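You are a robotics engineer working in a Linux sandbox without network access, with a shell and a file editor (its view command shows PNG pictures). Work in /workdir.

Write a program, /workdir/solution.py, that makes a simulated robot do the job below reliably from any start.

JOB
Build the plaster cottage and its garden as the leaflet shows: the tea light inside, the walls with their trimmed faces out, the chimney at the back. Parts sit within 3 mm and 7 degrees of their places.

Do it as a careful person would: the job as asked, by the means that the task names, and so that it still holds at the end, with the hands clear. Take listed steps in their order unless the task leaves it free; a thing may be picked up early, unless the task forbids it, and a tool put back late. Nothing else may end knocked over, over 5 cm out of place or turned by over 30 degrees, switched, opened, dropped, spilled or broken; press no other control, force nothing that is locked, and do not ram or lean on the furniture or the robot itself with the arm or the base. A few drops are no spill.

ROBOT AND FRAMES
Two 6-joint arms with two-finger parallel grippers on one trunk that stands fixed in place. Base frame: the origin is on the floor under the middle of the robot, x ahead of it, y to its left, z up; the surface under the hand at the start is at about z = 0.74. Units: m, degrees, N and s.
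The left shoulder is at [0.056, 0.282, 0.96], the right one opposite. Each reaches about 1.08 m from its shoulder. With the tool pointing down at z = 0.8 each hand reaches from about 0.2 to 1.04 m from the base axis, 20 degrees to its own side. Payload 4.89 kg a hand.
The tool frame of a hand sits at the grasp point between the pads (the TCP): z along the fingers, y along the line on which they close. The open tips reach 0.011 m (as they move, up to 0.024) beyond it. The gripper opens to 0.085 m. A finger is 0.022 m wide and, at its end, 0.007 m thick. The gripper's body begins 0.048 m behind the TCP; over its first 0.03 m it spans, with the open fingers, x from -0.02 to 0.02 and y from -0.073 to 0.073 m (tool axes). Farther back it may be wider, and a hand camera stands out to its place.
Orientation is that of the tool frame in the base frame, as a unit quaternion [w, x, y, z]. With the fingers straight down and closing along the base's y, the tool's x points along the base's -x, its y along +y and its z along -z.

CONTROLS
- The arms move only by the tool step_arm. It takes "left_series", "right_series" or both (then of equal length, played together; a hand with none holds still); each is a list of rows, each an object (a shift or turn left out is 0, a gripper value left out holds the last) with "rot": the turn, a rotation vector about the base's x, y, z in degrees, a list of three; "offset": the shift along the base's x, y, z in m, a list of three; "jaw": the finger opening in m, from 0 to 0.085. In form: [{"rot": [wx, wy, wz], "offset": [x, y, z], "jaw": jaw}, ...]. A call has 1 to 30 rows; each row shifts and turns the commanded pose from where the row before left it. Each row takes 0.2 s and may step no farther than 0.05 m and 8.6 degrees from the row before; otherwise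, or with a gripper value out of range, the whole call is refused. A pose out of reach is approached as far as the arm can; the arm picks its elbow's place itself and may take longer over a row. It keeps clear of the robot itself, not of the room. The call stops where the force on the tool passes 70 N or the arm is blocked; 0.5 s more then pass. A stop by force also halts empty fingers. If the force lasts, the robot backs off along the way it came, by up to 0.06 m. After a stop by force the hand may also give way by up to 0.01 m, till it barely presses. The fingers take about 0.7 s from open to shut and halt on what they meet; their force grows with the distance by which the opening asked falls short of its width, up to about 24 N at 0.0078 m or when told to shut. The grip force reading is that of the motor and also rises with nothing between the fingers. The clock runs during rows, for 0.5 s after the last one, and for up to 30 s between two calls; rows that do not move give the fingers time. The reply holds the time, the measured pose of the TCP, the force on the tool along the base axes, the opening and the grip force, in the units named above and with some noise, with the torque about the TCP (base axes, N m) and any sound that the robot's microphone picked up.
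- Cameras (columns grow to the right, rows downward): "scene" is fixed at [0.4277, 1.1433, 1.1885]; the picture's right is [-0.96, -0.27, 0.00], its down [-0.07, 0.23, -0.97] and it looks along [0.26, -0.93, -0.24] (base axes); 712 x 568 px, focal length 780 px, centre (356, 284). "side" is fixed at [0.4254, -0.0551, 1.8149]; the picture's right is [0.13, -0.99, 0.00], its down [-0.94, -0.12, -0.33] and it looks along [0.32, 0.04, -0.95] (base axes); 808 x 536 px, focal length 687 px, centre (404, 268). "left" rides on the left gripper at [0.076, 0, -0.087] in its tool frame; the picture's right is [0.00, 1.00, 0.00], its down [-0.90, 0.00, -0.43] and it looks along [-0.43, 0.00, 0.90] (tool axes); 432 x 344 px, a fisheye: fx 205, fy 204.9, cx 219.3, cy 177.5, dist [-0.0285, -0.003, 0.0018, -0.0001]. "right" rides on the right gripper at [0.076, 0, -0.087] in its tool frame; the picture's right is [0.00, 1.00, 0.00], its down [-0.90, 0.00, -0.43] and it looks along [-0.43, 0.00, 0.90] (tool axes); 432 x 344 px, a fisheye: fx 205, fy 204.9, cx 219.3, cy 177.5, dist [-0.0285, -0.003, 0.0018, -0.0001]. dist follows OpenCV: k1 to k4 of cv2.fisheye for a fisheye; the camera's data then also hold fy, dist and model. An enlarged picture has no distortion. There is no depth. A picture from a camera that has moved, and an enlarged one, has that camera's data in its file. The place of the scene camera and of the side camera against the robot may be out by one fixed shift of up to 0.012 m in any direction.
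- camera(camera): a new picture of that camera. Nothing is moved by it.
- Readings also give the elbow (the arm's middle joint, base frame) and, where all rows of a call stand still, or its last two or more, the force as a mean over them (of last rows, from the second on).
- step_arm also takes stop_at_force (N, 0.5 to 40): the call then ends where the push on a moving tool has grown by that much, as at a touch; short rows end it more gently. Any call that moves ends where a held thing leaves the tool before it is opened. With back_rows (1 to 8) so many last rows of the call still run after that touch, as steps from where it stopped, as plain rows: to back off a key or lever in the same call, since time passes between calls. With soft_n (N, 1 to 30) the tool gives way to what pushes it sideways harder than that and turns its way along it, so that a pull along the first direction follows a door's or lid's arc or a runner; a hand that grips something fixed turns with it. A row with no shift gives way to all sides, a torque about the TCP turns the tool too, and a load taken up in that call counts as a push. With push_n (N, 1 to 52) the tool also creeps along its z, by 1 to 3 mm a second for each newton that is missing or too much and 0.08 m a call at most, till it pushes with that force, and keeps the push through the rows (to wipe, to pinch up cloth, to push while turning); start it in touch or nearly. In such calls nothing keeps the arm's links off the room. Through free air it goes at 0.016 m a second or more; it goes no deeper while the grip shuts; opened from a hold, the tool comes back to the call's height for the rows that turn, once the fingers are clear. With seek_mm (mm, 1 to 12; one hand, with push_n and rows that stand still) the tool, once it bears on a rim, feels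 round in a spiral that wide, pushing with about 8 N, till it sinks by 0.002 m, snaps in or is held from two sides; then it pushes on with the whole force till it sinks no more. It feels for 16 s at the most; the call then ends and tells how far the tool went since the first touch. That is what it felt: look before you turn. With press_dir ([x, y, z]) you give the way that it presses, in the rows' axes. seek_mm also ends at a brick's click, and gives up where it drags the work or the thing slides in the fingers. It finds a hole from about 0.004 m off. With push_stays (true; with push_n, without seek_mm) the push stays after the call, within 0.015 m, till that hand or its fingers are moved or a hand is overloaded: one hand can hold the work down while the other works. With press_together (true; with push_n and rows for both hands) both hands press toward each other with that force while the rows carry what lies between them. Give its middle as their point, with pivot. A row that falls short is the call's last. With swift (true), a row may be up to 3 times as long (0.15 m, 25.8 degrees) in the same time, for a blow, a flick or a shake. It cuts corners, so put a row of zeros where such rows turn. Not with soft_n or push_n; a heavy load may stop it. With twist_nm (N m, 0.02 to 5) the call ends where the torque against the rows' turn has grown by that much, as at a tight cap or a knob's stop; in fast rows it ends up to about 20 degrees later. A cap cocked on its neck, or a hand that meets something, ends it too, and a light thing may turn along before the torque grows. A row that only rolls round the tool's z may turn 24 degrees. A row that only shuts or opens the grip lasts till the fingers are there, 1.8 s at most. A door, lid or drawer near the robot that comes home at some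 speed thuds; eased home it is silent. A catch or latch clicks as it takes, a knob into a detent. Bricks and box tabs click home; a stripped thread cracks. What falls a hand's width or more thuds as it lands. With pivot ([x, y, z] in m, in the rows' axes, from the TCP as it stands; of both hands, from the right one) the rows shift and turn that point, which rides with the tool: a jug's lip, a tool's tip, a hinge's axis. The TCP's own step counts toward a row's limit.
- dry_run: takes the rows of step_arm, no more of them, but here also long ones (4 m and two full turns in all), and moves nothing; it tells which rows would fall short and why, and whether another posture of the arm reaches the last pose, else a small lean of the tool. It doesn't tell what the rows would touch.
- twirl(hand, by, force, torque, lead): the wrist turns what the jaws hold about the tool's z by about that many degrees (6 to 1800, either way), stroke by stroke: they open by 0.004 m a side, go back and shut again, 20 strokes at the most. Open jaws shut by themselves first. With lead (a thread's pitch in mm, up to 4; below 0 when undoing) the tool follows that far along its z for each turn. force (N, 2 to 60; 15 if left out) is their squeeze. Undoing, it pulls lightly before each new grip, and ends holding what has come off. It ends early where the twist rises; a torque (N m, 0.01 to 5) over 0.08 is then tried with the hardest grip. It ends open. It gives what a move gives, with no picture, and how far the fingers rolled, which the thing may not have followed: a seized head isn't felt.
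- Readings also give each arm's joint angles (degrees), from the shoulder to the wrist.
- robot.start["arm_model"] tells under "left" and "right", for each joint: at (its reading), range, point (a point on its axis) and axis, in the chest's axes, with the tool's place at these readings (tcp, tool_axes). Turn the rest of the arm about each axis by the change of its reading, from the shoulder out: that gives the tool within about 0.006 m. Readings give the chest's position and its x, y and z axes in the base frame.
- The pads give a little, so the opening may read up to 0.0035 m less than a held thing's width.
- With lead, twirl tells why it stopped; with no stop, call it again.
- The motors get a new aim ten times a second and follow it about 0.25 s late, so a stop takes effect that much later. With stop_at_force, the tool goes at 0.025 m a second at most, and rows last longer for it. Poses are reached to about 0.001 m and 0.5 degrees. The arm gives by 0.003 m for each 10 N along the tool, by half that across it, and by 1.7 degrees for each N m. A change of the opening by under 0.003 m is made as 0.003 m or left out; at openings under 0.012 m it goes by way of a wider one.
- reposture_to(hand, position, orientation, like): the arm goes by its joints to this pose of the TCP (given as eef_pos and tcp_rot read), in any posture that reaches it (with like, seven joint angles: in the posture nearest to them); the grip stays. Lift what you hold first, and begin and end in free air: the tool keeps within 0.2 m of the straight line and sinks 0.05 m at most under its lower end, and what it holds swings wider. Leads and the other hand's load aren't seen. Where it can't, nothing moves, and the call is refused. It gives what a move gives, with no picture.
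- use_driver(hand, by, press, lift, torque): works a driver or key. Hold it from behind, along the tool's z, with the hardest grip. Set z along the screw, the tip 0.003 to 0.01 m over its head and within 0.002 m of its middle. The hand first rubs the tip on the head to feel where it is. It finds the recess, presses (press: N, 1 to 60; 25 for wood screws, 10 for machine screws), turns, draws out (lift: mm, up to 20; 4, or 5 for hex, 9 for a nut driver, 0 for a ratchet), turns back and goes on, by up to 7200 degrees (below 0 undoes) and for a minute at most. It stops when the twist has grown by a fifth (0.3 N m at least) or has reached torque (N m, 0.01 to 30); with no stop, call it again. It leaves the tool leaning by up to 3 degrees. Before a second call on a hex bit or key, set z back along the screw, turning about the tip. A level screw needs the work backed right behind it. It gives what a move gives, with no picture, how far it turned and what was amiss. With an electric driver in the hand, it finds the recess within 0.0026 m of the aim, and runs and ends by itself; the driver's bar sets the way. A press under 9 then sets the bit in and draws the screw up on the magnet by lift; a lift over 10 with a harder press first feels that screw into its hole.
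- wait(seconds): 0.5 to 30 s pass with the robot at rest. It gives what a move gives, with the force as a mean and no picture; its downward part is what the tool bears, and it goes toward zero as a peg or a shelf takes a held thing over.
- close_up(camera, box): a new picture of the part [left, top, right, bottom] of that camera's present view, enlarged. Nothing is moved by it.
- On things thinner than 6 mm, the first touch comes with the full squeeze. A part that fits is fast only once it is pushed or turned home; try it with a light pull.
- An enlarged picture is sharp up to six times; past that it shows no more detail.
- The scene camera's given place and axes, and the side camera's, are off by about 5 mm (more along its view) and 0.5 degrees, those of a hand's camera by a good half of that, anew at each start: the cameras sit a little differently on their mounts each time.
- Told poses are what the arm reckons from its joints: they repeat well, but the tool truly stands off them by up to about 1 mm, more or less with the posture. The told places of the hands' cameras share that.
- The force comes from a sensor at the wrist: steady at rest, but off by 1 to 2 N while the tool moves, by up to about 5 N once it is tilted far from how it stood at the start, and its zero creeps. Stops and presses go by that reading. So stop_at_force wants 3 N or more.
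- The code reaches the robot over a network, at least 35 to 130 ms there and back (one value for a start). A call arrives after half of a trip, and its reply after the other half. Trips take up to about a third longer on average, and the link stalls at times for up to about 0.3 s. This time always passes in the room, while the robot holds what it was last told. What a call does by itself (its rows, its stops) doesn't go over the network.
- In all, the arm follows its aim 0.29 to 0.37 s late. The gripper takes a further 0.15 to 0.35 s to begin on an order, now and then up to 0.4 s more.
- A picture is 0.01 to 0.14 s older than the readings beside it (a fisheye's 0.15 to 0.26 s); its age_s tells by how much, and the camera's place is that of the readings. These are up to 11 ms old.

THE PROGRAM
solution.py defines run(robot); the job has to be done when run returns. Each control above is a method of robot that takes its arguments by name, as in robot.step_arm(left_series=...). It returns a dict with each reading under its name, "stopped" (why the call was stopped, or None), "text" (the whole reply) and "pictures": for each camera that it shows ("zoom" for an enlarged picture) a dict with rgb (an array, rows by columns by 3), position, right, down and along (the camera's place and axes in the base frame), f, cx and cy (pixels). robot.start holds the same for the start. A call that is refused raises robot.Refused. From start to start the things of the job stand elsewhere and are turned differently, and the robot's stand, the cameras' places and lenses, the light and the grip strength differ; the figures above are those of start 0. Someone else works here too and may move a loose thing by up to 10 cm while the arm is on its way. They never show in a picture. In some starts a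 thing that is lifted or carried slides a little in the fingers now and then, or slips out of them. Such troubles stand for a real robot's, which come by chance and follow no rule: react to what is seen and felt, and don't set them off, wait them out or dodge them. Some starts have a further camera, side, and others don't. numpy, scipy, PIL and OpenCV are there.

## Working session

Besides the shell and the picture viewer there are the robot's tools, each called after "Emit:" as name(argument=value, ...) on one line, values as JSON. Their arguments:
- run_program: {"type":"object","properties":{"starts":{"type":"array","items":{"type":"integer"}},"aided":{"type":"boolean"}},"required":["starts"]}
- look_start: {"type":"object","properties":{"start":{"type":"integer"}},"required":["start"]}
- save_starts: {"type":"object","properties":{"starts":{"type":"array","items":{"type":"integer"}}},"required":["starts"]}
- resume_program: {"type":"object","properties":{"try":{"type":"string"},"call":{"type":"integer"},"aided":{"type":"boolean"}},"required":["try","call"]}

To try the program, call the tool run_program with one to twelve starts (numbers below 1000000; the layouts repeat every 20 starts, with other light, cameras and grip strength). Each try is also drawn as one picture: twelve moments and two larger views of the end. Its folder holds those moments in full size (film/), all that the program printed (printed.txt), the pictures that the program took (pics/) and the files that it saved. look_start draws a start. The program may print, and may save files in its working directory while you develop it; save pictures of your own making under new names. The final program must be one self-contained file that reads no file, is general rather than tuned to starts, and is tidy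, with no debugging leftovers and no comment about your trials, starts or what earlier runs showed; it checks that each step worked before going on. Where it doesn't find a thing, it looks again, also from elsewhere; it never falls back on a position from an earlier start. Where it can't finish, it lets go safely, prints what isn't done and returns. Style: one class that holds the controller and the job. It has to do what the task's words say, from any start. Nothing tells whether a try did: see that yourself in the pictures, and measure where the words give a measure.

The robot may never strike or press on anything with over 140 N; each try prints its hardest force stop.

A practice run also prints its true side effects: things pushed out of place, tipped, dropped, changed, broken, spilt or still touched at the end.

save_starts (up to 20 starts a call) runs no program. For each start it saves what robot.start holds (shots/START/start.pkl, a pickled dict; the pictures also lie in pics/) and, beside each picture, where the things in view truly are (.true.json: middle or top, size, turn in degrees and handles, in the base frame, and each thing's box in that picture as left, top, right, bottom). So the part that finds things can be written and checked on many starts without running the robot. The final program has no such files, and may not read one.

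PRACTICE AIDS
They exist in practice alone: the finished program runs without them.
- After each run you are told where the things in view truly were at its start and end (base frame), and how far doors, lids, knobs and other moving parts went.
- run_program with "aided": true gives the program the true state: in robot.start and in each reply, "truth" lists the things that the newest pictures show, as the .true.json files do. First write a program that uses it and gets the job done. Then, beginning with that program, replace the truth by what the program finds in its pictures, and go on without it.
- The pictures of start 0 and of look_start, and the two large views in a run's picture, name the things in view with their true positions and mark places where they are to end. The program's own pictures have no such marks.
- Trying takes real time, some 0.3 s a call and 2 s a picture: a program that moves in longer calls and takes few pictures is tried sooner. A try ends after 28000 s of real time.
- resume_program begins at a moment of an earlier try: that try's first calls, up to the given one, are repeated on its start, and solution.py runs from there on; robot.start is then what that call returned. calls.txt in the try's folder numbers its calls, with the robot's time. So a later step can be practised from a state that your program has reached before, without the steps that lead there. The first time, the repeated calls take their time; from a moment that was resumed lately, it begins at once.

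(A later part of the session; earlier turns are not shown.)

```bash
cd /workdir && cat src/f_plan.py src/h_robot.py
```

```text
# ---------------------------------------------------------------- choosing grips

# Ways to take each kind: the point between the pads (mm), the turn of the line on which they close (degrees from y),
# the width, how far the tips reach past the point and how far the pads may sit to one side (mm), and a handicap.
GABLE_GRIPS = [((0, 0, 66), 0, 10, 14, 0, 0), ((20, 0, 56), 0, 10, 12, 0, 0.4), ((-20, 0, 56), 0, 10, 12, 0, 0.4)]
GRIPS = {
    "door gable": GABLE_GRIPS,
    "heart gable": GABLE_GRIPS,
    "wall": [((0, 0, 42), 0, 10, 11, 0, 0), ((16, 0, 44), 0, 10, 11, 0, 0.4), ((-16, 0, 44), 0, 10, 11, 0, 0.4)],
    "fence": [((0, 0, 26), 0, 8, 10, 0, 0), ((13, 0, 26), 0, 8, 10, 0, 0.4), ((-13, 0, 26), 0, 8, 10, 0, 0.4),
              ((0, 0, 26), 90, 61, 8, 3, 2)],
    "roof": [((0, 0, 64), 90, 22, 8, 4, 0), ((0, 18, 64), 90, 22, 8, 4, 1), ((0, -18, 64), 90, 22, 8, 4, 1)],
    "chimney": [((0, 0, 25), 0, 24.8, 8, 4, 0)],
    "light": [((0, 0, 14.5), 0, 35.5, 4.5, 6, 0)],
    "tree": [((0, 0, 42), 0, 32, 8, 5, 0)],
    "toadstool": [((0, 0, 24), 0, 32, 7, 5, 0)],
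    "frog": [((0, 2.75, 6.5), 0, 28, 3, 2, 0), ((0, 0, 6.5), 90, 38.2, 3, 6.5, 1.5)],
}
# Further ways to take a part that has fallen over: the height of the point on it, the line on which the pads close, the width.
LOW_GRIPS = {"door gable": [(42, X, 80)], "heart gable": [(42, X, 80)], "wall": [(30, X, 68), (28, UP, 56)],
             "fence": [(22, X, 61), (19.5, UP, 39)], "roof": [], "chimney": [(25, X, 24.8)], "light": [(11, X, 35.5)],
             "tree": [(40, X, 32)], "toadstool": [(24, X, 32)], "frog": [(5, X, 38.2)]}
LOW_DEPTHS, MOST_CANT = (1, 2, 3.2, 6), 20 * DEG
LEANS = (0, *(sign * lean for lean in (5, 10, 16, 22, 28, 35, 42, 50) for sign in (1, -1)))
# A roof that no square grip reaches is fetched nearer with the pads canted on its ridge.
CANTS = {"roof": (0, 6, -6, 11, -11, 16, -16)}
PLAY, LEAST_ROOM, HOVER = 9 * MM, 1.2 * MM, 60 * MM
CHANGE_OF_HANDS, RELAY = 0.4, 5.0
# For each sort of seat: how far over it a part begins to enter, under which height it is surely in and how widely
# the hand may feel round for it (mm), and how many plain touches come first, since a spiral can twist a panel in the grip.
FITS = {"round": (8, 5.5, 4, 0), "panel": (8, 5.5, 3, 9), "chimney": (9, 6.5, 4, 0), "roof": (14, 6, 0, 0), "frog": (4, 10, 0, 0),
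        "table": (8, 20, 0, 0)}


def make_spot(support, seat, sort, place=None):
    entry, home, seek, touches = FITS.get(sort, FITS["panel" if period(sort) else "round"])
    return Record(support=support, seat=seat, place=place, entry=entry * MM, home=home * MM, seek=seek, touches=touches)


def symmetries(kind):
    return [upright(0, 0, 0, yaw) for yaw in np.arange(0, 359 * DEG, period(kind) or 15 * DEG)]


@lru_cache(maxsize=None)
def usual_grips(kind):
    """Every grip that suits a standing part of a kind, with the tool's pose in the part's axes."""
    own = [make_obstacle(piece + UP) for piece in SHAPES[kind].pieces]
    grips = []
    for (point, axis, width, depth, aside, handicap), cant in product(GRIPS[kind], CANTS.get(kind, [0])):
        point, width, depth = np.array(point) * MM, (width + abs(cant) * 0.15) * MM, depth * MM
        opening = width + PLAY + abs(cant) * 0.35 * MM
        yaws = (axis, axis + 180) if period(kind) > np.pi else (axis,)
        for yaw, lean, side in product(yaws, LEANS, [0] if cant else {0, aside, -aside}):
            tool = upright(*point, yaw * DEG) @ pose(turn=(cant * DEG, 0, 0)) @ pointing_down(0, lean * DEG)
            tool = tool @ pose((side * MM, 0, depth - tip_reach(width)))
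            too_low = max(0.0, point[2] - depth - carry(tool, gripper(width).skin)[:, 2].min() - abs(cant) * 0.3 * MM)
            tool = shifted(tool, UP * too_low)
            if too_low < 0.4 * depth and clearance(carry(shifted(tool, UP), gripper(opening).skin), own, 0.01) > LEAST_ROOM:
                cost = handicap + 0.3 * bool(side) + 2 * too_low / depth + abs(cant)
                grips += [Record(tool=turn @ tool, width=width, opening=opening, handicap=cost, canted=bool(cant))
                          for turn in symmetries(kind)]
    return grips


def grips_for(kind, frame):
    """The usual grips, and for a fallen part those from above with the pads' lowest corner a little under the point."""
    grips = list(usual_grips(kind))
    for (height, axis, width), sign, lean, depth in product(LOW_GRIPS[kind] * int(tilt_of(frame) > STANDING), (1, -1), LEANS, LOW_DEPTHS):
        across, width = frame[:3, :3] @ axis * sign, width * MM
        point = upright(*carry(frame, UP * height * MM), np.arctan2(-across[0], across[1])) @ pose(turn=X * np.arcsin(across[2]))
        tool = pointing_down(0, lean * DEG)
        pad = carry(tool, gripper_pieces(width)[0])
        lowest = pad[:, 2].min()
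        tool = shifted(tool, (-pad[pad[:, 2] < lowest + 8 * MM, 0].mean(), 0, -lowest - depth * MM))
        grips.append(Record(tool=invert(frame) @ point @ tool, width=width, opening=min(width + PLAY, WIDEST),
                            handicap=2 / depth, canted=False))
    return grips


def crowding(scene, hand, frame, grip):
    """The cost of the tight fit among the scene's obstacles when the part is gripped at this pose."""
    tool = frame @ grip.tool
    key = (hand, grip.opening, (np.round(tool, 4) + 0.0).tobytes())
    if key not in scene.known:
        room = room_for(hand, tool, np.vstack([gripper(grip.width).skin, gripper(grip.opening).skin]), scene.obstacles, 0.015)
        scene.known[key] = (3 * MM / room) ** 2 if room > LEAST_ROOM else np.inf
    return scene.known[key]


def best_move(scene, start, spots, limit, grips=None, hands=HANDS):
    """The cheapest hand, grip and spot for taking the part from start, if any costs less than the limit."""
    grips, best = grips or grips_for(scene.kind, start), None
    grips = [grip for grip in grips if abs((start @ grip.tool)[2, 1]) < np.sin(MOST_CANT) and not (grip.canted and spots[0].place)]
    if not grips:
        return None
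    seats = [(spot, spot.seat @ turn) for spot in spots for turn in symmetries(scene.kind)]
    frames = np.array([start] + [spot.support.pose @ seat for spot, seat in seats])
    tools = frames[:, None] @ np.array([grip.tool for grip in grips])
    usable = (np.abs(tools[..., 2, 1]) < np.sin(MOST_CANT)) & (tools[..., 2, 2] < -np.cos(MOST_TILT))
    usable &= usable[0]
    for hand in hands:
        strains = np.full(usable.shape, np.inf)
        strains[usable] = np.maximum(strain(hand, tools[usable]), strain(hand, shifted(tools[usable], UP * HOVER)) / 2)
        bounds = strains[0] + strains[1:] + [grip.handicap for grip in grips] + CHANGE_OF_HANDS * (hand != scene.hand)
        for j, k in zip(*np.unravel_index(np.argsort(bounds, axis=None), bounds.shape)):
            if not bounds[j, k] < limit:
                break
            cost = bounds[j, k] + crowding(scene, hand, start, grips[k])
            if cost < limit:
                cost += crowding(scene, hand, frames[j + 1], grips[k])
            if cost < limit:
                best, limit = Record(hand=hand, grip=grips[k], spot=seats[j][0], seat=seats[j][1], cost=cost), cost
    return best


def first_move(scene, start, goals, rests):
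    """The move to one of the goals, or to one of the resting spots where two moves are much easier than one."""
    best, grips = best_move(scene, start, goals, np.inf), grips_for(scene.kind, start)
    limit = (best.cost if best else 200) - RELAY
    for rest in rests if limit > 0 else ():
        first = best_move(scene, start, [rest], limit, grips)
        second = first and best_move(scene, rest.support.pose @ first.seat, goals, limit - first.cost)
        if second:
            best, limit = first, first.cost + second.cost
            best.cost = limit + RELAY
    return best


# ---------------------------------------------------------------- the controller and the job

TABLE, TABLE_TINT = 0.74, np.array([0.93, 1.0, 1.05])
NEAREST_WALL = -0.55
TRAVEL_LEVEL = 0.125
PARKS = {"right": (0.36, -0.33, 1.05), "left": (0.33, 0.48, 1.05)}
TILES = [(0.93, -0.28), (0.93, -0.5), (0.93, -0.72), (0.67, -0.72), (0.67, -0.5), (0.67, -0.28), (0.67, -0.05), (0.93, -0.05),
         (0.93, 0.18), (0.67, 0.18)]
TILE_RADIUS = 0.175
FROM_ABOVE, FROM_ASIDE, FROM_ELSEWHERE = (16, 26, 36, 46), (36, 44), (4, 22, 30, 42)
KIT = ("leaflet", "base", "rack", "roof", "tree", "tree", "toadstool", "frog", "light", "chimney")
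FURNISHINGS = ("leaflet", "base", "rack")
SEATED, SURE, LIKELY = 0.76, 0.52, 0.3
TOUCH, DRIFT_GAIN = 4.0, 0.25
TRIAL_LEANS = [(0, 0), (0.12, 0.12), (-0.12, -0.12), (-0.12, 0.12), (0.12, -0.12)]
# Plaster cracks in a hard grip, so the jaws are asked for little less than a part's width, and least for a thin part.
SQUEEZE, THIN_SQUEEZE, SLIP = 3.5 * MM, 2.6 * MM, 1.4 * MM
THIN, APPROACH = 12 * MM, 22 * MM
NUDGES = MM * np.array([(0, 0), (2, 0), (-2, 0), (0, 2), (0, -2), (2, 2), (-2, -2), (2, -2), (-2, 2), (0, 0), (4, 0), (-4, 0)])
MOVES, ATTEMPTS, ROUNDS = 6, 7, 3


class Setback(Exception):
    """A step didn't work out."""


class CottageBuilder:
    def __init__(self, robot):
        self.robot, self.readings = robot, robot.start
        self.hands = {}
        for name in HANDS:
            lens, tool = make_view(robot.start["pictures"][name], np.eye(4), 1), self.tool(name)
            self.hands[name] = Record(name=name, aim=tool, opening=WIDEST, lens=lens, seat=invert(tool) @ lens.told,
                                      mount=np.eye(4), balance=colour_balance(lens, TABLE, TABLE_TINT), calibrated=False)
        self.hand = None
        self.load = None
        self.lifts = 0
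        self.things = []
        self.table = Record(pose=upright(0, 0, TABLE), place=None, front=np.inf)
        for kind in KIT:
            self.add(kind)
        self.leaflet, self.base, self.rack = self.things[:3]
        self.wall = min(NEAREST_WALL, posture("right", self.tool("right")).links[:, 1].min() - LINK_RADIUS - 0.025)

    # ------------------------------------------------------------ what is known of the things

    def add(self, kind, frame=None, support=None):
        thing = Record(kind=kind, shape=SHAPES[kind], pose=None, support=support, place=None, lost=True, hunted=False, obstacles=[])
        self.things.append(thing)
        if frame is not None:
            self.settle(thing, frame)

    def settle(self, thing, frame):
        """Notes a thing's pose; what stands on it goes with it."""
        for other in self.things:
            if other.support is thing:
                self.settle(other, frame @ invert(thing.pose) @ other.pose)
        if thing.pose is None:
            self.table.front = min(self.table.front, carry(frame, thing.shape.corners)[:, 0].min())
        touchable = UP * 2 * MM * (thing.kind == "base")
        thing.pose, thing.lost = frame, False
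        thing.obstacles = [make_obstacle(carry(frame, piece) - touchable) for piece in thing.shape.pieces]

    def miss(self, thing):
        """Notes that a thing has to be found again, and returns the setback that this is."""
        thing.lost, thing.support, thing.place, thing.obstacles = True, None, None, []
        return Setback(f"the {thing.kind} isn't where it was")

    def known(self, thing):
        """Whether the poses of a thing and of all that bears it are sure."""
        return not thing.lost and (thing.support is None or self.known(thing.support))

    def riders(self, thing):
        """All that stands on a thing, directly or not."""
        return [rider for other in self.things if other.support is thing for rider in (other, *self.riders(other))]

    def obstacles(self, but=None):
        room = [box((0, 2), (-2, 2), [TABLE]), box((-1, 2), (-2, self.wall), [3])]
        standing = [thing for thing in self.things if thing is not but]
        if self.load:
            standing = [thing for thing in standing if thing is not self.load.part and thing.support is not self.load.part]
        return [make_obstacle(piece) for piece in room] + [piece for thing in standing for piece in thing.obstacles]

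    def blockers(self, but=None):
        """What may hide a thing: all the others whose poses are sure."""
        return [(thing.pose, thing.shape.solid, (12 if thing is self.leaflet else 1.5) * MM) for thing in self.things
                if thing is not but and self.known(thing)]

    # ------------------------------------------------------------ moving

    def tool(self, name=None):
        name = name or self.hand.name
        w, x, y, z = self.readings[name + "_tcp_rot"]
        return pose(self.readings[name + "_eef_pos"], Rotation.from_quat([x, y, z, w]).as_rotvec())

    def gap(self):
        return self.readings[self.hand.name + "_gripper_width"]

    def play(self, tools, **options):
        """Sends one row for each pose; False if the robot stopped on the way."""
        rows = [{"offset": (end - start)[:3, 3].tolist(), "rot": (turn_between(start, end) / DEG).tolist(), "jaw": self.hand.opening}
                for start, end in zip([self.hand.aim, *tools], tools)]
        self.hand.aim = tools[-1]
        for first in range(0, len(rows), ROWS_A_CALL):
            self.readings = self.robot.step_arm(**{self.hand.name + "_series": rows[first:first + ROWS_A_CALL]}, **options)
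            if self.readings["stopped"]:
                self.hand.aim = self.tool()
                return False
        return True

    def near(self, goal):
        return length((goal - self.tool())[:3, 3]) < 2 * MM and length(turn_between(self.tool(), goal)) < DEG

    def go(self, *stops, step=ROW_SHIFT):
        """Moves through free air by way of these poses and comes to rest at the last."""
        for _ in range(3):
            tools = [self.hand.aim]
            for stop in stops:
                tools += between(self.hand.name, tools[-1], stop, step)
            if not self.play(tools[1:] + [stops[-1]]):
                raise Setback("the arm was " + self.readings["stopped"])
            for _ in range(4):
                if self.near(stops[-1]):
                    self.hand.aim = blend(self.hand.aim, self.tool(), DRIFT_GAIN)
                    return
                self.readings = self.robot.wait(seconds=0.5)
            self.hand.aim, stops = self.tool(), stops[-1:]
        raise Setback("the arm fell short")

    def line_up(self, goal, point):
        """Puts a point that rides with the tool closely over where the goal has it.

        The joints move in small jumps, so slightly different leans about that point are tried.
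        """
        for k, lean in enumerate(TRIAL_LEANS):
            self.go(goal @ pose(point) @ pose(turn=(*np.radians(lean), 0)) @ pose(-point), step=0.01)
            if length((carry(self.tool(), point) - carry(goal, point))[:2]) < (0.35 + 0.07 * k) * MM:
                break

    def feel(self, offset, step):
        """Moves slowly by the offset; False if something is met on the way."""
        start, way = self.hand.aim, unit(offset)
        free = self.play(between(self.hand.name, start, shifted(start, offset), step), stop_at_force=TOUCH)
        if not free:
            self.hand.aim = shifted(start, way * (way @ (self.tool() - start)[:3, 3]))
        return free

    def set_fingers(self, opening):
        self.hand.opening = opening
        self.play([self.hand.aim])

    def cargo(self):
        """Points on the hand and on what it holds, in the tool's axes."""
        if self.load is None:
            return gripper(self.hand.opening).skin
        shape = self.load.part.shape
        return np.vstack([gripper(self.load.grip.width).skin, carry(self.load.held, np.vstack([shape.corners, shape.points]))])

    def aloft(self, tool, level=TRAVEL_LEVEL):
        """The pose, raised till the hand and its load are at that level over the table, and within reach."""
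        lowest = carry(tool, self.cargo())[:, 2].min()
        return within_reach(self.hand.name, shifted(tool, UP * max(0.0, TABLE + level - lowest)))

    def above(self, tool, least):
        """The nearest pose over this one, at least so much higher, where the hand and its load are well clear."""
        skin, obstacles = self.cargo() if self.load else np.vstack([self.cargo(), gripper(WIDEST).skin]), self.obstacles()
        for lift in np.arange(least, 0.16, 0.01):
            raised = within_reach(self.hand.name, shifted(tool, way_up(tool) * lift), LEAST_SPARE)
            if clearance(carry(raised, skin), obstacles, 0.02) > 0.011:
                break
        return raised

    def berth(self, tool):
        """The pose, or one a little to its side from which the load passes its neighbours better on the way up or down."""
        points, obstacles = carry(tool, self.cargo()), self.obstacles()
        offsets = np.vstack([np.zeros(3), post(oval(0, 0, 7 * MM, count=8), [0])])
        best = max(offsets, key=lambda offset: clearance(points + offset, obstacles, 6 * MM) - 0.3 * length(offset))
        return within_reach(self.hand.name, shifted(tool, best), LEAST_SPARE)

    def rise(self):
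        """Lifts the hand, and its load, clear of all that is near."""
        lifted = shifted(self.hand.aim, way_up(self.hand.aim) * 0.014)
        stops = [within_reach(self.hand.name, lifted, LEAST_SPARE)]
        if self.load and not np.allclose(self.berth(lifted), stops[0]):
            stops.append(self.berth(lifted))
        self.go(*stops, self.above(stops[-1], 0.008), step=0.014)

    def travel(self, goal):
        """Moves to a pose in free air, over the top of everything unless it is close by."""
        name, start, skin, obstacles = self.hand.name, self.hand.aim, self.cargo(), self.obstacles()
        levels = (0, TRAVEL_LEVEL, 0.18, 0.24, 0.3)[int(length((goal - start)[:2, 3]) > 0.08):]
        wanted = min(0.02, room_for(name, [start, goal], skin, obstacles) - 2 * MM)
        for share, inward, level in product((1, 0.4), (0, 0.12), levels):
            first, last = self.aloft(start, level), self.aloft(goal, level)
            drawn = [shifted(tool, unit(-tool[:3, 3] * [1, 1, 0]) * inward) for tool in (first, last) if inward]
            stops = [start, first, *drawn, last, goal]
            stops = [start] + [stop for before, stop in zip(stops, stops[1:]) if not np.allclose(before, stop)]
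            tools = np.array([start] + [tool for pair in zip(stops, stops[1:]) for tool in between(name, *pair, 0.015)])
            if posture(name, tools).spare.min() > LEAST_SPARE / 2 and room_for(name, tools, skin, obstacles) >= wanted * share:
                return self.go(*stops[1:] or [goal])
        raise Setback("no clear way for the hand")

    def park(self):
        self.hand.opening = WIDEST
        self.travel(shifted(pointing_down(), PARKS[self.hand.name]))

    def use(self, name):
        """Makes this the working hand, with the other one out of its way."""
        if self.hand is None:
            self.hand = self.hands[HANDS[1 - HANDS.index(name)]]
        if self.hand.name != name:
            self.park()
            self.hand = self.hands[name]
```

```bash
cd /workdir && cat src/i_look.py
```

```text
    # ------------------------------------------------------------ looking

    def picture(self, points=None):
        """A new view; enlarged to frame the points, if any are given."""
        name, lens = self.hand.name, self.hand.lens
        if points is None:
            picture = self.robot.camera(camera=name)["pictures"][name]
        else:
            lens.camera = self.tool() @ self.hand.seat @ self.hand.mount
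            pixels = np.clip(project(lens, points), 0, lens.size)
            low, high = pixels.min(axis=0), pixels.max(axis=0)
            half = np.clip((high - low).max() / 2, 36, 140)
            middle = np.clip((low + high) / 2, half, lens.size - half)
            frame = np.rint(np.r_[middle - half, middle + half]).astype(int).tolist()
            picture = self.robot.close_up(camera=name, box=frame)["pictures"]["zoom"]
        view = make_view(picture, self.hand.mount, self.hand.balance)
        view.tool = view.told @ invert(self.hand.seat)
        view.fingers = (view.tool, gripper(self.gap()).solid, 2 * MM)
        if self.load:
            self.settle(self.load.part, view.tool @ self.load.held)
        return view

    @staticmethod
    def bearing(name, point):
        out = point - SHOULDERS[name]
        return np.arctan2(out[1], out[0])

    def station(self, name, target, yaws, tilts, distances, thing=None):
        """The easiest pose from which a hand's camera is aimed at the target, with little of the thing hidden; or None.

        The yaws count from the arm's bearing. A loose panel is better seen by its face than edge on.
        """
        choices = product(self.bearing(name, target) + np.radians(yaws), np.radians(tilts), distances)
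        tools = np.array([aimed_at(target, *choice) for choice in choices])
        costs = strain(name, tools)
        for k in np.flatnonzero(np.isfinite(costs)) if thing else ():
            eye = carry(tools[k], CAMERA_PLACE)
            costs[k] += 8 * hidden(eye, carry(thing.pose, thing.shape.points[::8]), self.blockers(thing)).mean()
            if thing.kind in PANELS and thing.support is None and abs(unit(eye - target) @ thing.pose[:3, 1]) < 0.35:
                costs[k] += 5
        skin, obstacles = self.cargo() if self.load else gripper(WIDEST).skin, self.obstacles()
        for k in np.argsort(costs, kind="stable")[:np.isfinite(costs).sum()]:
            if room_for(name, tools[k], skin, obstacles) > 0.02:
                return tools[k]
        return None

    def visit(self, target, tilts, distances, thing=None):
        """Aims the camera at the target, with the other hand if this one can't; False if neither can."""
        for name in sorted(HANDS, key=lambda name: name != self.hand.name)[:1 if self.load else 2]:
            tool = self.station(name, target, (0, 25, -25, 50, -50, 80, -80), tilts, distances, thing)
            if tool is not None:
                self.use(name)
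                if not self.load:
                    self.hand.opening = WIDEST
                self.travel(tool)
                return True
        return False

    def tour(self, target, points, stations):
        """Views of the points from those of the stations (yaws, tilts, distance) that the working hand can take."""
        views = []
        for yaws, tilts, distance in stations:
            tool = self.station(self.hand.name, target, yaws, tilts, (distance, distance + 0.04))
            if tool is not None:
                self.travel(tool)
                views.append(self.picture(points))
        return views

    def calibrate(self, thing):
        """Finds how the working hand's camera truly sits, from several views of a thing; returns the last view."""
        target = carry(thing.pose, UP * PLATE * MM)
        square = wrap(heading(thing.pose) + np.pi / 2 - self.bearing(self.hand.name, target), np.pi) / DEG
        views = self.tour(target, carry(thing.pose, np.vstack([thing.shape.corners * 1.1, (0, 0, 0.1)])),
                          [((-80, -60), (16, 28), 0.24), ((0,), (16, 28), 0.38), ((80, 60), (16, 28), 0.24),
                           ((square, square / 2), (36, 44), 0.29)])
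        mount, frame = calibrate(views, thing.shape, thing.pose, self.hand.mount, TABLE, self.blockers(thing))
        for view in views:
            view.camera = view.told @ mount
        if sum(fit([view], thing.shape, frame, [MM, MM, 0, 0, 0, DEG / 3], self.blockers(thing)).share > 0.6 for view in views) < 3:
            raise self.miss(thing)
        self.hand.mount, self.hand.calibrated = mount, True
        self.settle(thing, upright(*frame[:2, 3], TABLE, heading(frame)))
        return views[-1]

    def unexplained(self, view, point, thing):
        """Whether a patch of colour at this point may be the thing, given the others that are known."""
        others = [other for other in self.things if other is not thing and self.known(other)]
        foot = np.array([[*point[:2], TABLE + 5 * MM]])
        return (0.4 < point[0] < 1.3 and self.wall < point[1] < 0.42
                and clearance(foot, [piece for other in others for piece in other.obstacles], 0.02) > 8 * MM
                and unhidden(view, point[None], [(other.pose, other.shape.solid, 0) for other in others])[0])

    def sighting(self, view, thing):
        """The best sign in the view of a lost thing that stands on the table, or None."""
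        riders = [(invert(thing.pose) @ other.pose, other.shape.solid, 4 * MM) for other in self.riders(thing)]
        results = search(view, thing.kind, TABLE, self.blockers(), riders, lambda point: self.unexplained(view, point, thing))
        for found in results:
            found.merit *= min(1.0, found.whole / (0.5 if thing.kind in FURNISHINGS else 0.95)) ** 2
            if thing is self.rack and thing.pose is not None and length(turn_between(thing.pose, found.pose)) > np.pi / 2:
                found.pose = found.pose @ upright(0, 0, 0, np.pi)
        return max(results, key=lambda found: found.merit, default=None)

    def scout(self, point, things):
        """Looks down at a point for those of the things that are lost; returns the signs of them that aren't sure."""
        lost, point = [thing for thing in things if thing.lost], np.array([point[0], max(point[1], self.wall + 0.13), TABLE])
        if lost and not self.load:
            self.use("left" if point[1] > 0.1 else "right")
        if not lost or not self.visit(point, (8, 16, 24, 32, 40, 48), (0.45,)):
            return []
        views, signs = {}, []
        for thing in lost:
            wide = thing.kind in FURNISHINGS
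            if wide not in views:
                views[wide] = self.picture(None if wide else post(oval(*point[:2], TILE_RADIUS), [TABLE + 0.02]))
            found = self.sighting(views[wide], thing)
            if found and found.merit > SURE and (thing is self.leaflet or length(found.pose[:3, 3] - point) < 1.2 * TILE_RADIUS):
                self.settle(thing, found.pose)
            elif found and found.merit > LIKELY:
                signs.append((found, thing, views[wide]))
        return signs

    def look_for(self, things):
        """Searches the table tile by tile, from where the things were last seen; each unsure sign gets a look of its own."""
        last_seen = [thing.pose[:2, 3] for thing in things if thing.lost and thing.pose is not None]
        doubtful = []
        for point in last_seen + sorted(TILES, key=lambda tile: length(tile - last_seen[0]) if last_seen else 0):
            for sign in self.scout(point, things):
                doubtful += [sign, *self.scout(sign[0].pose[:2, 3], [sign[1]])]
        for found, thing, view in sorted(doubtful, key=lambda sign: -sign[0].merit):
            if thing.lost and self.unexplained(view, carry(found.pose, thing.shape.middle), thing):
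                self.settle(thing, found.pose)

    def locate(self, part, point):
        """The best fit of a lost part, however it may lie, to views of a point from three sides; None if it can't be seen."""
        centre = np.array([point[0], max(point[1], self.wall + 0.1), TABLE])
        if not self.load:
            self.use("left" if centre[1] > 0.05 else "right")
        if not self.visit(centre, (8, 16, 24, 32, 40), (0.4,)):
            return None
        views = [self.picture(post(oval(*centre[:2], HUNT_RADIUS + part.shape.radius), [TABLE + 0.02]))]
        for thing in (self.base, self.rack):
            if length(thing.pose[:3, 3] - centre) < HUNT_RADIUS and not self.confirm(views[0], thing, 8 * MM, 8 * DEG):
                raise self.miss(thing)
        frames = likely_poses(views[0], part.kind, centre, self.blockers()) + [part.pose] * (part.pose is not None)
        views += self.tour(centre, post(oval(*centre[:2], HUNT_RADIUS + part.shape.radius / 2), [TABLE + 0.02]),
                           [((-80, -60, -40), (28, 36, 44), 0.3), ((80, 60, 40), (28, 36, 44), 0.3)])
        return hunt(views, part.kind, frames, self.blockers())

    def track_down(self, part):
        """Looks ever farther from where a part was last seen; a doubtful find counts only when the whole table has no better."""
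        last_seen = part.pose[:2, 3] if part.pose is not None else np.array(TILES[0])
        grid = box(np.arange(0.6, 1.05, 0.2), np.arange(-0.65, 0.4, 0.2), [0])[:, :2]
        finds = []
        for point in [last_seen, *sorted(grid, key=lambda point: length(point - last_seen))]:
            found = self.locate(part, point)
            if found and found.merit > LIKELY:
                finds = [found]
                break
            if found and found.merit > LIKELY / 2:
                finds.append(found)
        if not finds:
            raise Setback(f"the {part.kind} can't be found")
        best = max(finds, key=lambda found: found.merit / (0.5 + length(found.pose[:2, 3] - last_seen)))
        self.settle(part, squared_up(part.kind, best.pose, TABLE))
        part.hunted = True

    def find_wall(self):
        if self.visit(np.array([*TILES[0], TABLE]), (8, 16), (0.45,)):
            end = table_end(self.picture(), TABLE)
            if end is not None:
                self.wall = min(self.wall, end - 0.02)

    def survey(self):
        """Finds whatever is lost or not yet known, and calibrates each hand's camera once."""
        right, left = (self.hands[name] for name in HANDS)
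        if not right.calibrated:
            self.use("right")
            self.find_wall()
        self.look_for([self.base, self.rack] + [self.leaflet] * (not right.calibrated))
        if self.base.lost or self.rack.lost:
            raise Setback("the base or the rack can't be found")
        if not left.calibrated and not any(thing.support is self.rack for thing in self.things):
            for _, x, y in RACK_SLOTS:
                self.add("door gable", self.rack.pose @ upright(x * MM, y * MM, FLOOR * MM), self.rack)
        if not right.calibrated:
            self.use("right")
            self.calibrate(self.base)
        self.look_for([thing for thing in self.things if thing.pose is None and thing is not self.leaflet])
        if not left.calibrated:
            self.use("left")
            view = self.calibrate(self.rack)
            self.things = [thing for thing in self.things if thing.support is not self.rack]
            frame, panels = rack_contents(view, self.rack.pose, self.blockers())
            self.settle(self.rack, frame)
            for kind, found in panels:
                self.add(kind, found.pose, self.rack)
                if found.merit < LIKELY:
                    self.miss(self.things[-1])
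        for part in self.things:
            if part.lost and part is not self.leaflet:
                self.track_down(part)

    def confirm(self, view, thing, shift, turn, least=0.4):
        """Renews a thing's pose from the view; False if that share of its edges, or a part's colours, aren't there."""
        found = judge(view, thing.kind, thing.pose, shift, turn, self.blockers(thing))
        there = found.share > least and length(found.change[:2]) < 1.6 * shift and (found.merit > LIKELY or least < SURE)
        if there:
            self.settle(thing, found.pose)
        return there

    def inspect(self, part, tilts, least=SURE):
        """Renews a part's pose from close by, and that of the base or rack that it stands on."""
        lost, play = part, (2.5 * MM, 4 * DEG) if part.support else (8 * MM, 8 * DEG)
        for tilts in (tilts, FROM_ELSEWHERE):
            middle = carry(part.pose, part.shape.middle)
            if self.visit(middle, tilts, np.array([0.16, 0.2, 0.25]) + part.shape.radius, part):
                reach = part.shape.radius + (0.05 if part.support else 0.015)
                view = self.picture(middle + box(*[(-reach * 0.7, reach * 0.7)] * 3))
                lost = part.support if part.support and not self.confirm(view, part.support, 8 * MM, 3 * DEG) else part
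                if lost is part and self.confirm(view, part, *play, least):
                    return
        raise self.miss(lost)
```

```bash
cd /workdir && cat src/j_job.py; cat src/z_spy.py
```

```text
    # ------------------------------------------------------------ where parts can go

    def placed(self, name):
        return next((thing for thing in self.things if thing.place == name), None)

    def spot(self, name):
        """A place of the leaflet, as a seat on what bears it."""
        kind, x, y, z, yaw = PLACES[name]
        if kind == "chimney":
            return make_spot(self.placed("roof"), upright(0, PEG * MM, RIDGE_TOP * MM), kind, name)
        outward = pose((0, -0.4 * MM * kind.endswith("gable"), 0))
        return make_spot(self.base, upright(x * MM, y * MM, z * MM, yaw * DEG) @ outward, kind, name)

    def free_slots(self, part):
        """The empty slots of the rack, and for a gable those of the base, that would take a panel either way round."""
        slots = [(self.rack, x, y) for size, x, y in RACK_SLOTS if part.kind.endswith(size)]
        slots += [(self.base, x, y) for kind, x, y, _, _ in PLACES.values() if kind.endswith("gable") and part.kind.endswith("gable")]
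        others = [thing.pose[:3, 3] for thing in self.things if thing is not part and thing.support]
        spots = [make_spot(support, upright(x * MM, y * MM, FLOOR * MM, yaw), "panel") for support, x, y in slots for yaw in (0, np.pi)]
        return [spot for spot in spots if all(length(other - (spot.support.pose @ spot.seat)[:3, 3]) > 0.02 for other in others)]

    def rests(self, part, tilts=(0,)):
        """Spots of free table where a part can be set down at these tilts."""
        obstacles, radius = self.obstacles(part)[1:], part.shape.radius
        grid = box(np.arange(self.table.front + radius + 0.01, 0.96, 0.025), np.arange(-0.55, 0.25, 0.025), [TABLE + 5 * MM])
        rooms = np.array([clearance(point[None], obstacles, radius + 0.06) - radius for point in grid])
        chosen = []
        for k in np.argsort(length(grid[:, :2] - (0.68, -0.15)) - 5 * rooms):
            if rooms[k] > 0.01 and len(chosen) < 6 and all(length(grid[k] - point) > 0.1 for point in chosen):
                chosen.append(grid[k])
        return [make_spot(self.table, upright(x, y, 0, yaw) @ tipped(part.kind, tilt), "table") for x, y, _ in chosen
                for tilt in tilts for yaw in np.arange(0, (2 * np.pi if tilt else period(part.kind)) or DEG, 30 * DEG)]

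    def scene(self, part):
        return Record(kind=part.kind, obstacles=self.obstacles(part), hand=self.hand.name, known={})

    def plan(self, parts, spot):
        """The easiest of the parts to bring to the spot, and its next move; a fallen one is first stood up."""
        options = []
        for part in parts:
            if tilt_of(part.pose) < LEANING:
                goals, rests = [spot], self.free_slots(part) or self.rests(part)
            else:
                goals, rests = self.rests(part), self.rests(part, TILTS[part.kind][0])
            move = goals and first_move(self.scene(part), part.pose, goals, rests)
            if move:
                options.append((part, move))
        if not options:
            raise Setback(f"no {parts[0].kind} can be reached")
        return min(options, key=lambda option: option[1].cost)

    # ------------------------------------------------------------ moving one part

    def holds(self):
        """Whether something keeps the fingers from the opening asked."""
        return self.gap() > self.hand.opening + SLIP

    def take(self, part, grip):
        """Grips a part and lifts it clear."""
        tool = part.pose @ grip.tool
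        self.hand.opening = grip.opening
        self.travel(self.above(tool, 0.02))
        view = self.picture(carry(part.pose, part.shape.corners * 1.5))
        found = judge(view, part.kind, part.pose, 3 * MM, 3 * DEG, self.blockers(part))
        if found.count and found.share < 0.4:
            raise self.miss(part)
        if not self.feel((tool - self.hand.aim)[:3, 3] + way_up(tool) * 4 * MM, 4 * MM):
            raise self.miss(part)
        self.go(tool)
        slack = (invert(self.tool()) @ tool)[:3, 3] * [1, 0, 1]
        self.set_fingers(grip.width - (THIN_SQUEEZE if grip.width < THIN else SQUEEZE))
        if not self.holds() or self.gap() > grip.width + 2 * MM:
            self.set_fingers(grip.opening)
            raise self.miss(part)
        part.support, part.place, part.hunted = None, None, False
        held = shifted(invert(grip.tool), slack)
        self.load = Record(part=part, grip=grip, gripped=held, held=held)
        self.lifts += 1
        self.rise()

    def in_hand(self, view):
        """The part's pose in the tool's axes as the view shows it; as last known where the view can't tell."""
        load, shape = self.load, self.load.part.shape
        if load.grip.width < THIN:
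            pads = view.tool @ pose((0, 0, tip_reach(load.grip.width) - 8 * MM))
            pads[:3, 0], pads[:3, 2] = np.cross(way_up(pads), pads[:3, 1]), -way_up(pads)
            found = fit_edge_on(view, shape, view.tool @ load.gripped, pads)
            if found.change[1] < MM and abs(found.change[2]) < 5.5 * DEG:
                found.pose = view.tool @ load.gripped
        else:
            found = fit([view], shape, view.tool @ load.gripped, [0, 0, 9 * MM, 0, 0, 0])
        return invert(view.tool) @ found.pose if found.share > 0.5 else load.held

    def sight(self, move, shift):
        """Renews, from one picture, how far the part has slid between the pads and where its seat is."""
        load, support = self.load, move.spot.support
        goal = support.pose @ move.seat
        view = self.picture(np.vstack([carry(self.tool() @ load.held, load.part.shape.corners * 1.2),
                                       post(oval(*goal[:2, 3], load.part.shape.radius + 0.04), [goal[2, 3]])]))
        if not self.holds():
            raise Setback(f"the {load.part.kind} slipped")
        load.held = self.in_hand(view)
        self.settle(load.part, view.tool @ load.held)
        if support is not self.table and not self.confirm(view, support, shift, shift / 0.15):
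            raise self.miss(support)

    def seek(self, width):
        """Feels round for the hole in a spiral, with a light push."""
        self.readings = self.robot.step_arm(**{self.hand.name + "_series": [{"jaw": self.hand.opening}] * 3},
                                            push_n=7, seek_mm=width, press_dir=[0, 0, -1])
        self.hand.aim = self.tool()

    def leeway(self):
        """How far past its seat to feel for it, given that the part may have slid less than it seems."""
        return 6 * MM + length((self.load.held - self.load.gripped)[:3, 3])

    def narrows(self, move):
        """How far over its seat the held part first comes close to the seat's rim or to a neighbour."""
        points, obstacles = carry(move.spot.support.pose @ move.seat, self.load.part.shape.points), self.obstacles()
        heights = np.arange(0.1, move.spot.entry + 4 * MM, -2 * MM)
        return next((height for height in heights if clearance(points + UP * height, obstacles, 0.01) < 3.5 * MM), move.spot.entry)

    def put(self, move):
        """Carries the held part to its seat, feels it home and lets go."""
        spot, part, start = move.spot, self.load.part, self.narrows(move) + APPROACH

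        def over(height, nudge=(0, 0)):
            return shifted(spot.support.pose @ move.seat @ pose((*nudge, 0)), UP * height) @ invert(self.load.held)

        def short():
            return (self.tool() - over(0))[2, 3]

        self.travel(self.above(self.aloft(over(start)), 0))
        self.sight(move, 8 * MM)
        hover = self.berth(over(start))
        self.go(self.above(hover, 0.01), hover, step=0.03)
        rim = 0.0
        for touches, nudge in enumerate(NUDGES):
            self.sight(move, 3 * MM)
            before = spot.support.pose
            self.line_up(over(start, nudge), self.load.held[:3, 3])
            touched = not self.feel(-UP * (start + self.leeway()), 1.4 * MM)
            if not self.holds():
                raise Setback(f"the {part.kind} slipped")
            if touched and short() < spot.entry + 0.012:
                rim = max(rim, self.tool()[2, 3])
                if spot.seek and touches >= spot.touches and short() > 3.5 * MM:
                    self.seek(spot.seek)
                if abs(short()) < spot.home or rim - self.tool()[2, 3] > spot.entry - 2.5 * MM:
                    break
            self.go(shifted(self.hand.aim, UP * (start - short())), step=0.006)
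        else:
            raise Setback(f"the {part.kind} doesn't go into its place")
        if spot.support.place:
            self.sight(move, 5 * MM)
            self.go(shifted(self.hand.aim, (before - spot.support.pose)[:3, 3]), step=MM)
            self.settle(spot.support, before)
        self.let_go(spot.support.pose @ move.seat, None if spot.support is self.table else spot.support)

    def let_go(self, frame, support=None):
        load, self.load = self.load, None
        self.set_fingers(load.grip.opening)
        load.part.support = support
        self.settle(load.part, frame)
        self.rise()

    def recover(self):
        """Frees the hand after a setback: a dropped part is noted as lost, a held one is set down on the table."""
        self.readings = self.robot.wait(seconds=1)
        self.hand.aim = self.tool()
        if self.load and not self.holds() and self.hand.opening > THIN + SQUEEZE:
            self.set_fingers(self.hand.opening - SQUEEZE)
        if self.load and not self.holds():
            self.settle(self.load.part, self.tool() @ self.load.held)
            self.miss(self.load.part)
            self.load = None
        self.rise()
        if self.load:
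            self.survey()
            part, grip = self.load.part, self.load.grip
            rests = self.rests(part, (0, *TILTS[part.kind][0]))
            start = shifted(pointing_down(), PARKS[self.hand.name]) @ invert(grip.tool)
            move = rests and best_move(self.scene(part), start, rests, np.inf, [grip], [self.hand.name])
            if not move:
                raise Setback(f"there is no room to set the {part.kind} down")
            self.put(move)

    # ------------------------------------------------------------ the whole job

    def misfit(self, part, spot):
        """How far a part is from its seat, as a share of what is allowed."""
        off = invert(spot.support.pose @ spot.seat) @ part.pose
        turn = wrap(heading(off), period(part.kind)) if period(part.kind) else 0.0
        return max(length(off[:3, 3]) / (3 * MM), np.hypot(turn, tilt_of(off)) / (7 * DEG))

    def fill(self, name):
        """Moves a part, by as many steps as it takes, till it is seen to sit in one place of the leaflet.

        A seat that guides its part can only leave it too high, which shows from aside; the frog has to be centred by eye.
        """
        spot = self.spot(name)
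        parts = [part for part in self.things if part.kind == PLACES[name][0] and part.place in (None, name)]
        for part in parts:
            part.place = None
        for moves in range(MOVES):
            part = min(parts, key=lambda part: self.misfit(part, spot))
            if self.misfit(part, spot) < 2:
                part.support = spot.support
                least = SURE if part.hunted or part.kind in ("fence", "roof") else SEATED
                self.inspect(part, FROM_ABOVE if part.kind == "frog" else FROM_ASIDE, least)
                if self.misfit(part, spot) < (0.68 + 0.05 * moves if part.kind == "frog" else 1):
                    part.place = name
                    return
            in_the_way = length((spot.support.pose @ spot.seat - part.pose)[:3, 3]) < part.shape.radius
            part, move = self.plan([part] if in_the_way else parts, spot)
            self.use(move.hand)
            before = part.pose
            self.inspect(part, FROM_ABOVE)
            if length((part.pose - before)[:3, 3]) < 5 * MM and length(turn_between(before, part.pose)) < 4 * DEG:
                self.use(move.hand)
                self.take(part, move.grip)
                self.put(move)
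        raise Setback("it doesn't come to its place")

    def persist(self, name):
        """Fills a place, starting afresh after each setback; False if that doesn't help."""
        for attempt in range(ATTEMPTS):
            try:
                if attempt:
                    self.recover()
                self.survey()
                for earlier in takewhile(lambda other: other != name, PLACES):
                    if not self.placed(earlier):
                        self.fill(earlier)
                self.fill(name)
                return True
            except (Setback, self.robot.Refused) as setback:
                print(f"{name}: {setback}")
        return False

    def finish(self, names):
        """Fills these places in their order, then goes over them again till no part has had to be moved."""
        for _ in range(ROUNDS):
            lifts = self.lifts
            if not all(self.persist(name) for name in names):
                return False
            if self.lifts == lifts:
                break
        return True

    def withdraw(self):
        """Lowers anything still held till it bears, lets go and parks the hand."""
        try:
            self.readings = self.robot.wait(seconds=0.5)
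            self.hand.aim = self.tool()
            if self.load:
                self.feel(UP * (TABLE - carry(self.tool(), self.cargo())[:, 2].min()), 3 * MM)
                self.let_go(self.tool() @ self.load.held)
            self.rise()
            self.park()
        except (Setback, self.robot.Refused) as setback:
            print(f"parking: {setback}")

    def build(self):
        """Follows the leaflet; the walls are checked before the roof hides them."""
        names = list(PLACES)
        roof = names.index("roof")
        if self.persist(names[0]) and self.finish(names[1:roof]):
            self.finish(names[roof:])
        self.withdraw()
        missing = [name for name in names if not self.placed(name)]
        print("Not done: " + ", ".join(missing) if missing else "The cottage and its garden are built.")


def run(robot):
    CottageBuilder(robot).build()cat: src/z_spy.py: No such file or directory
```

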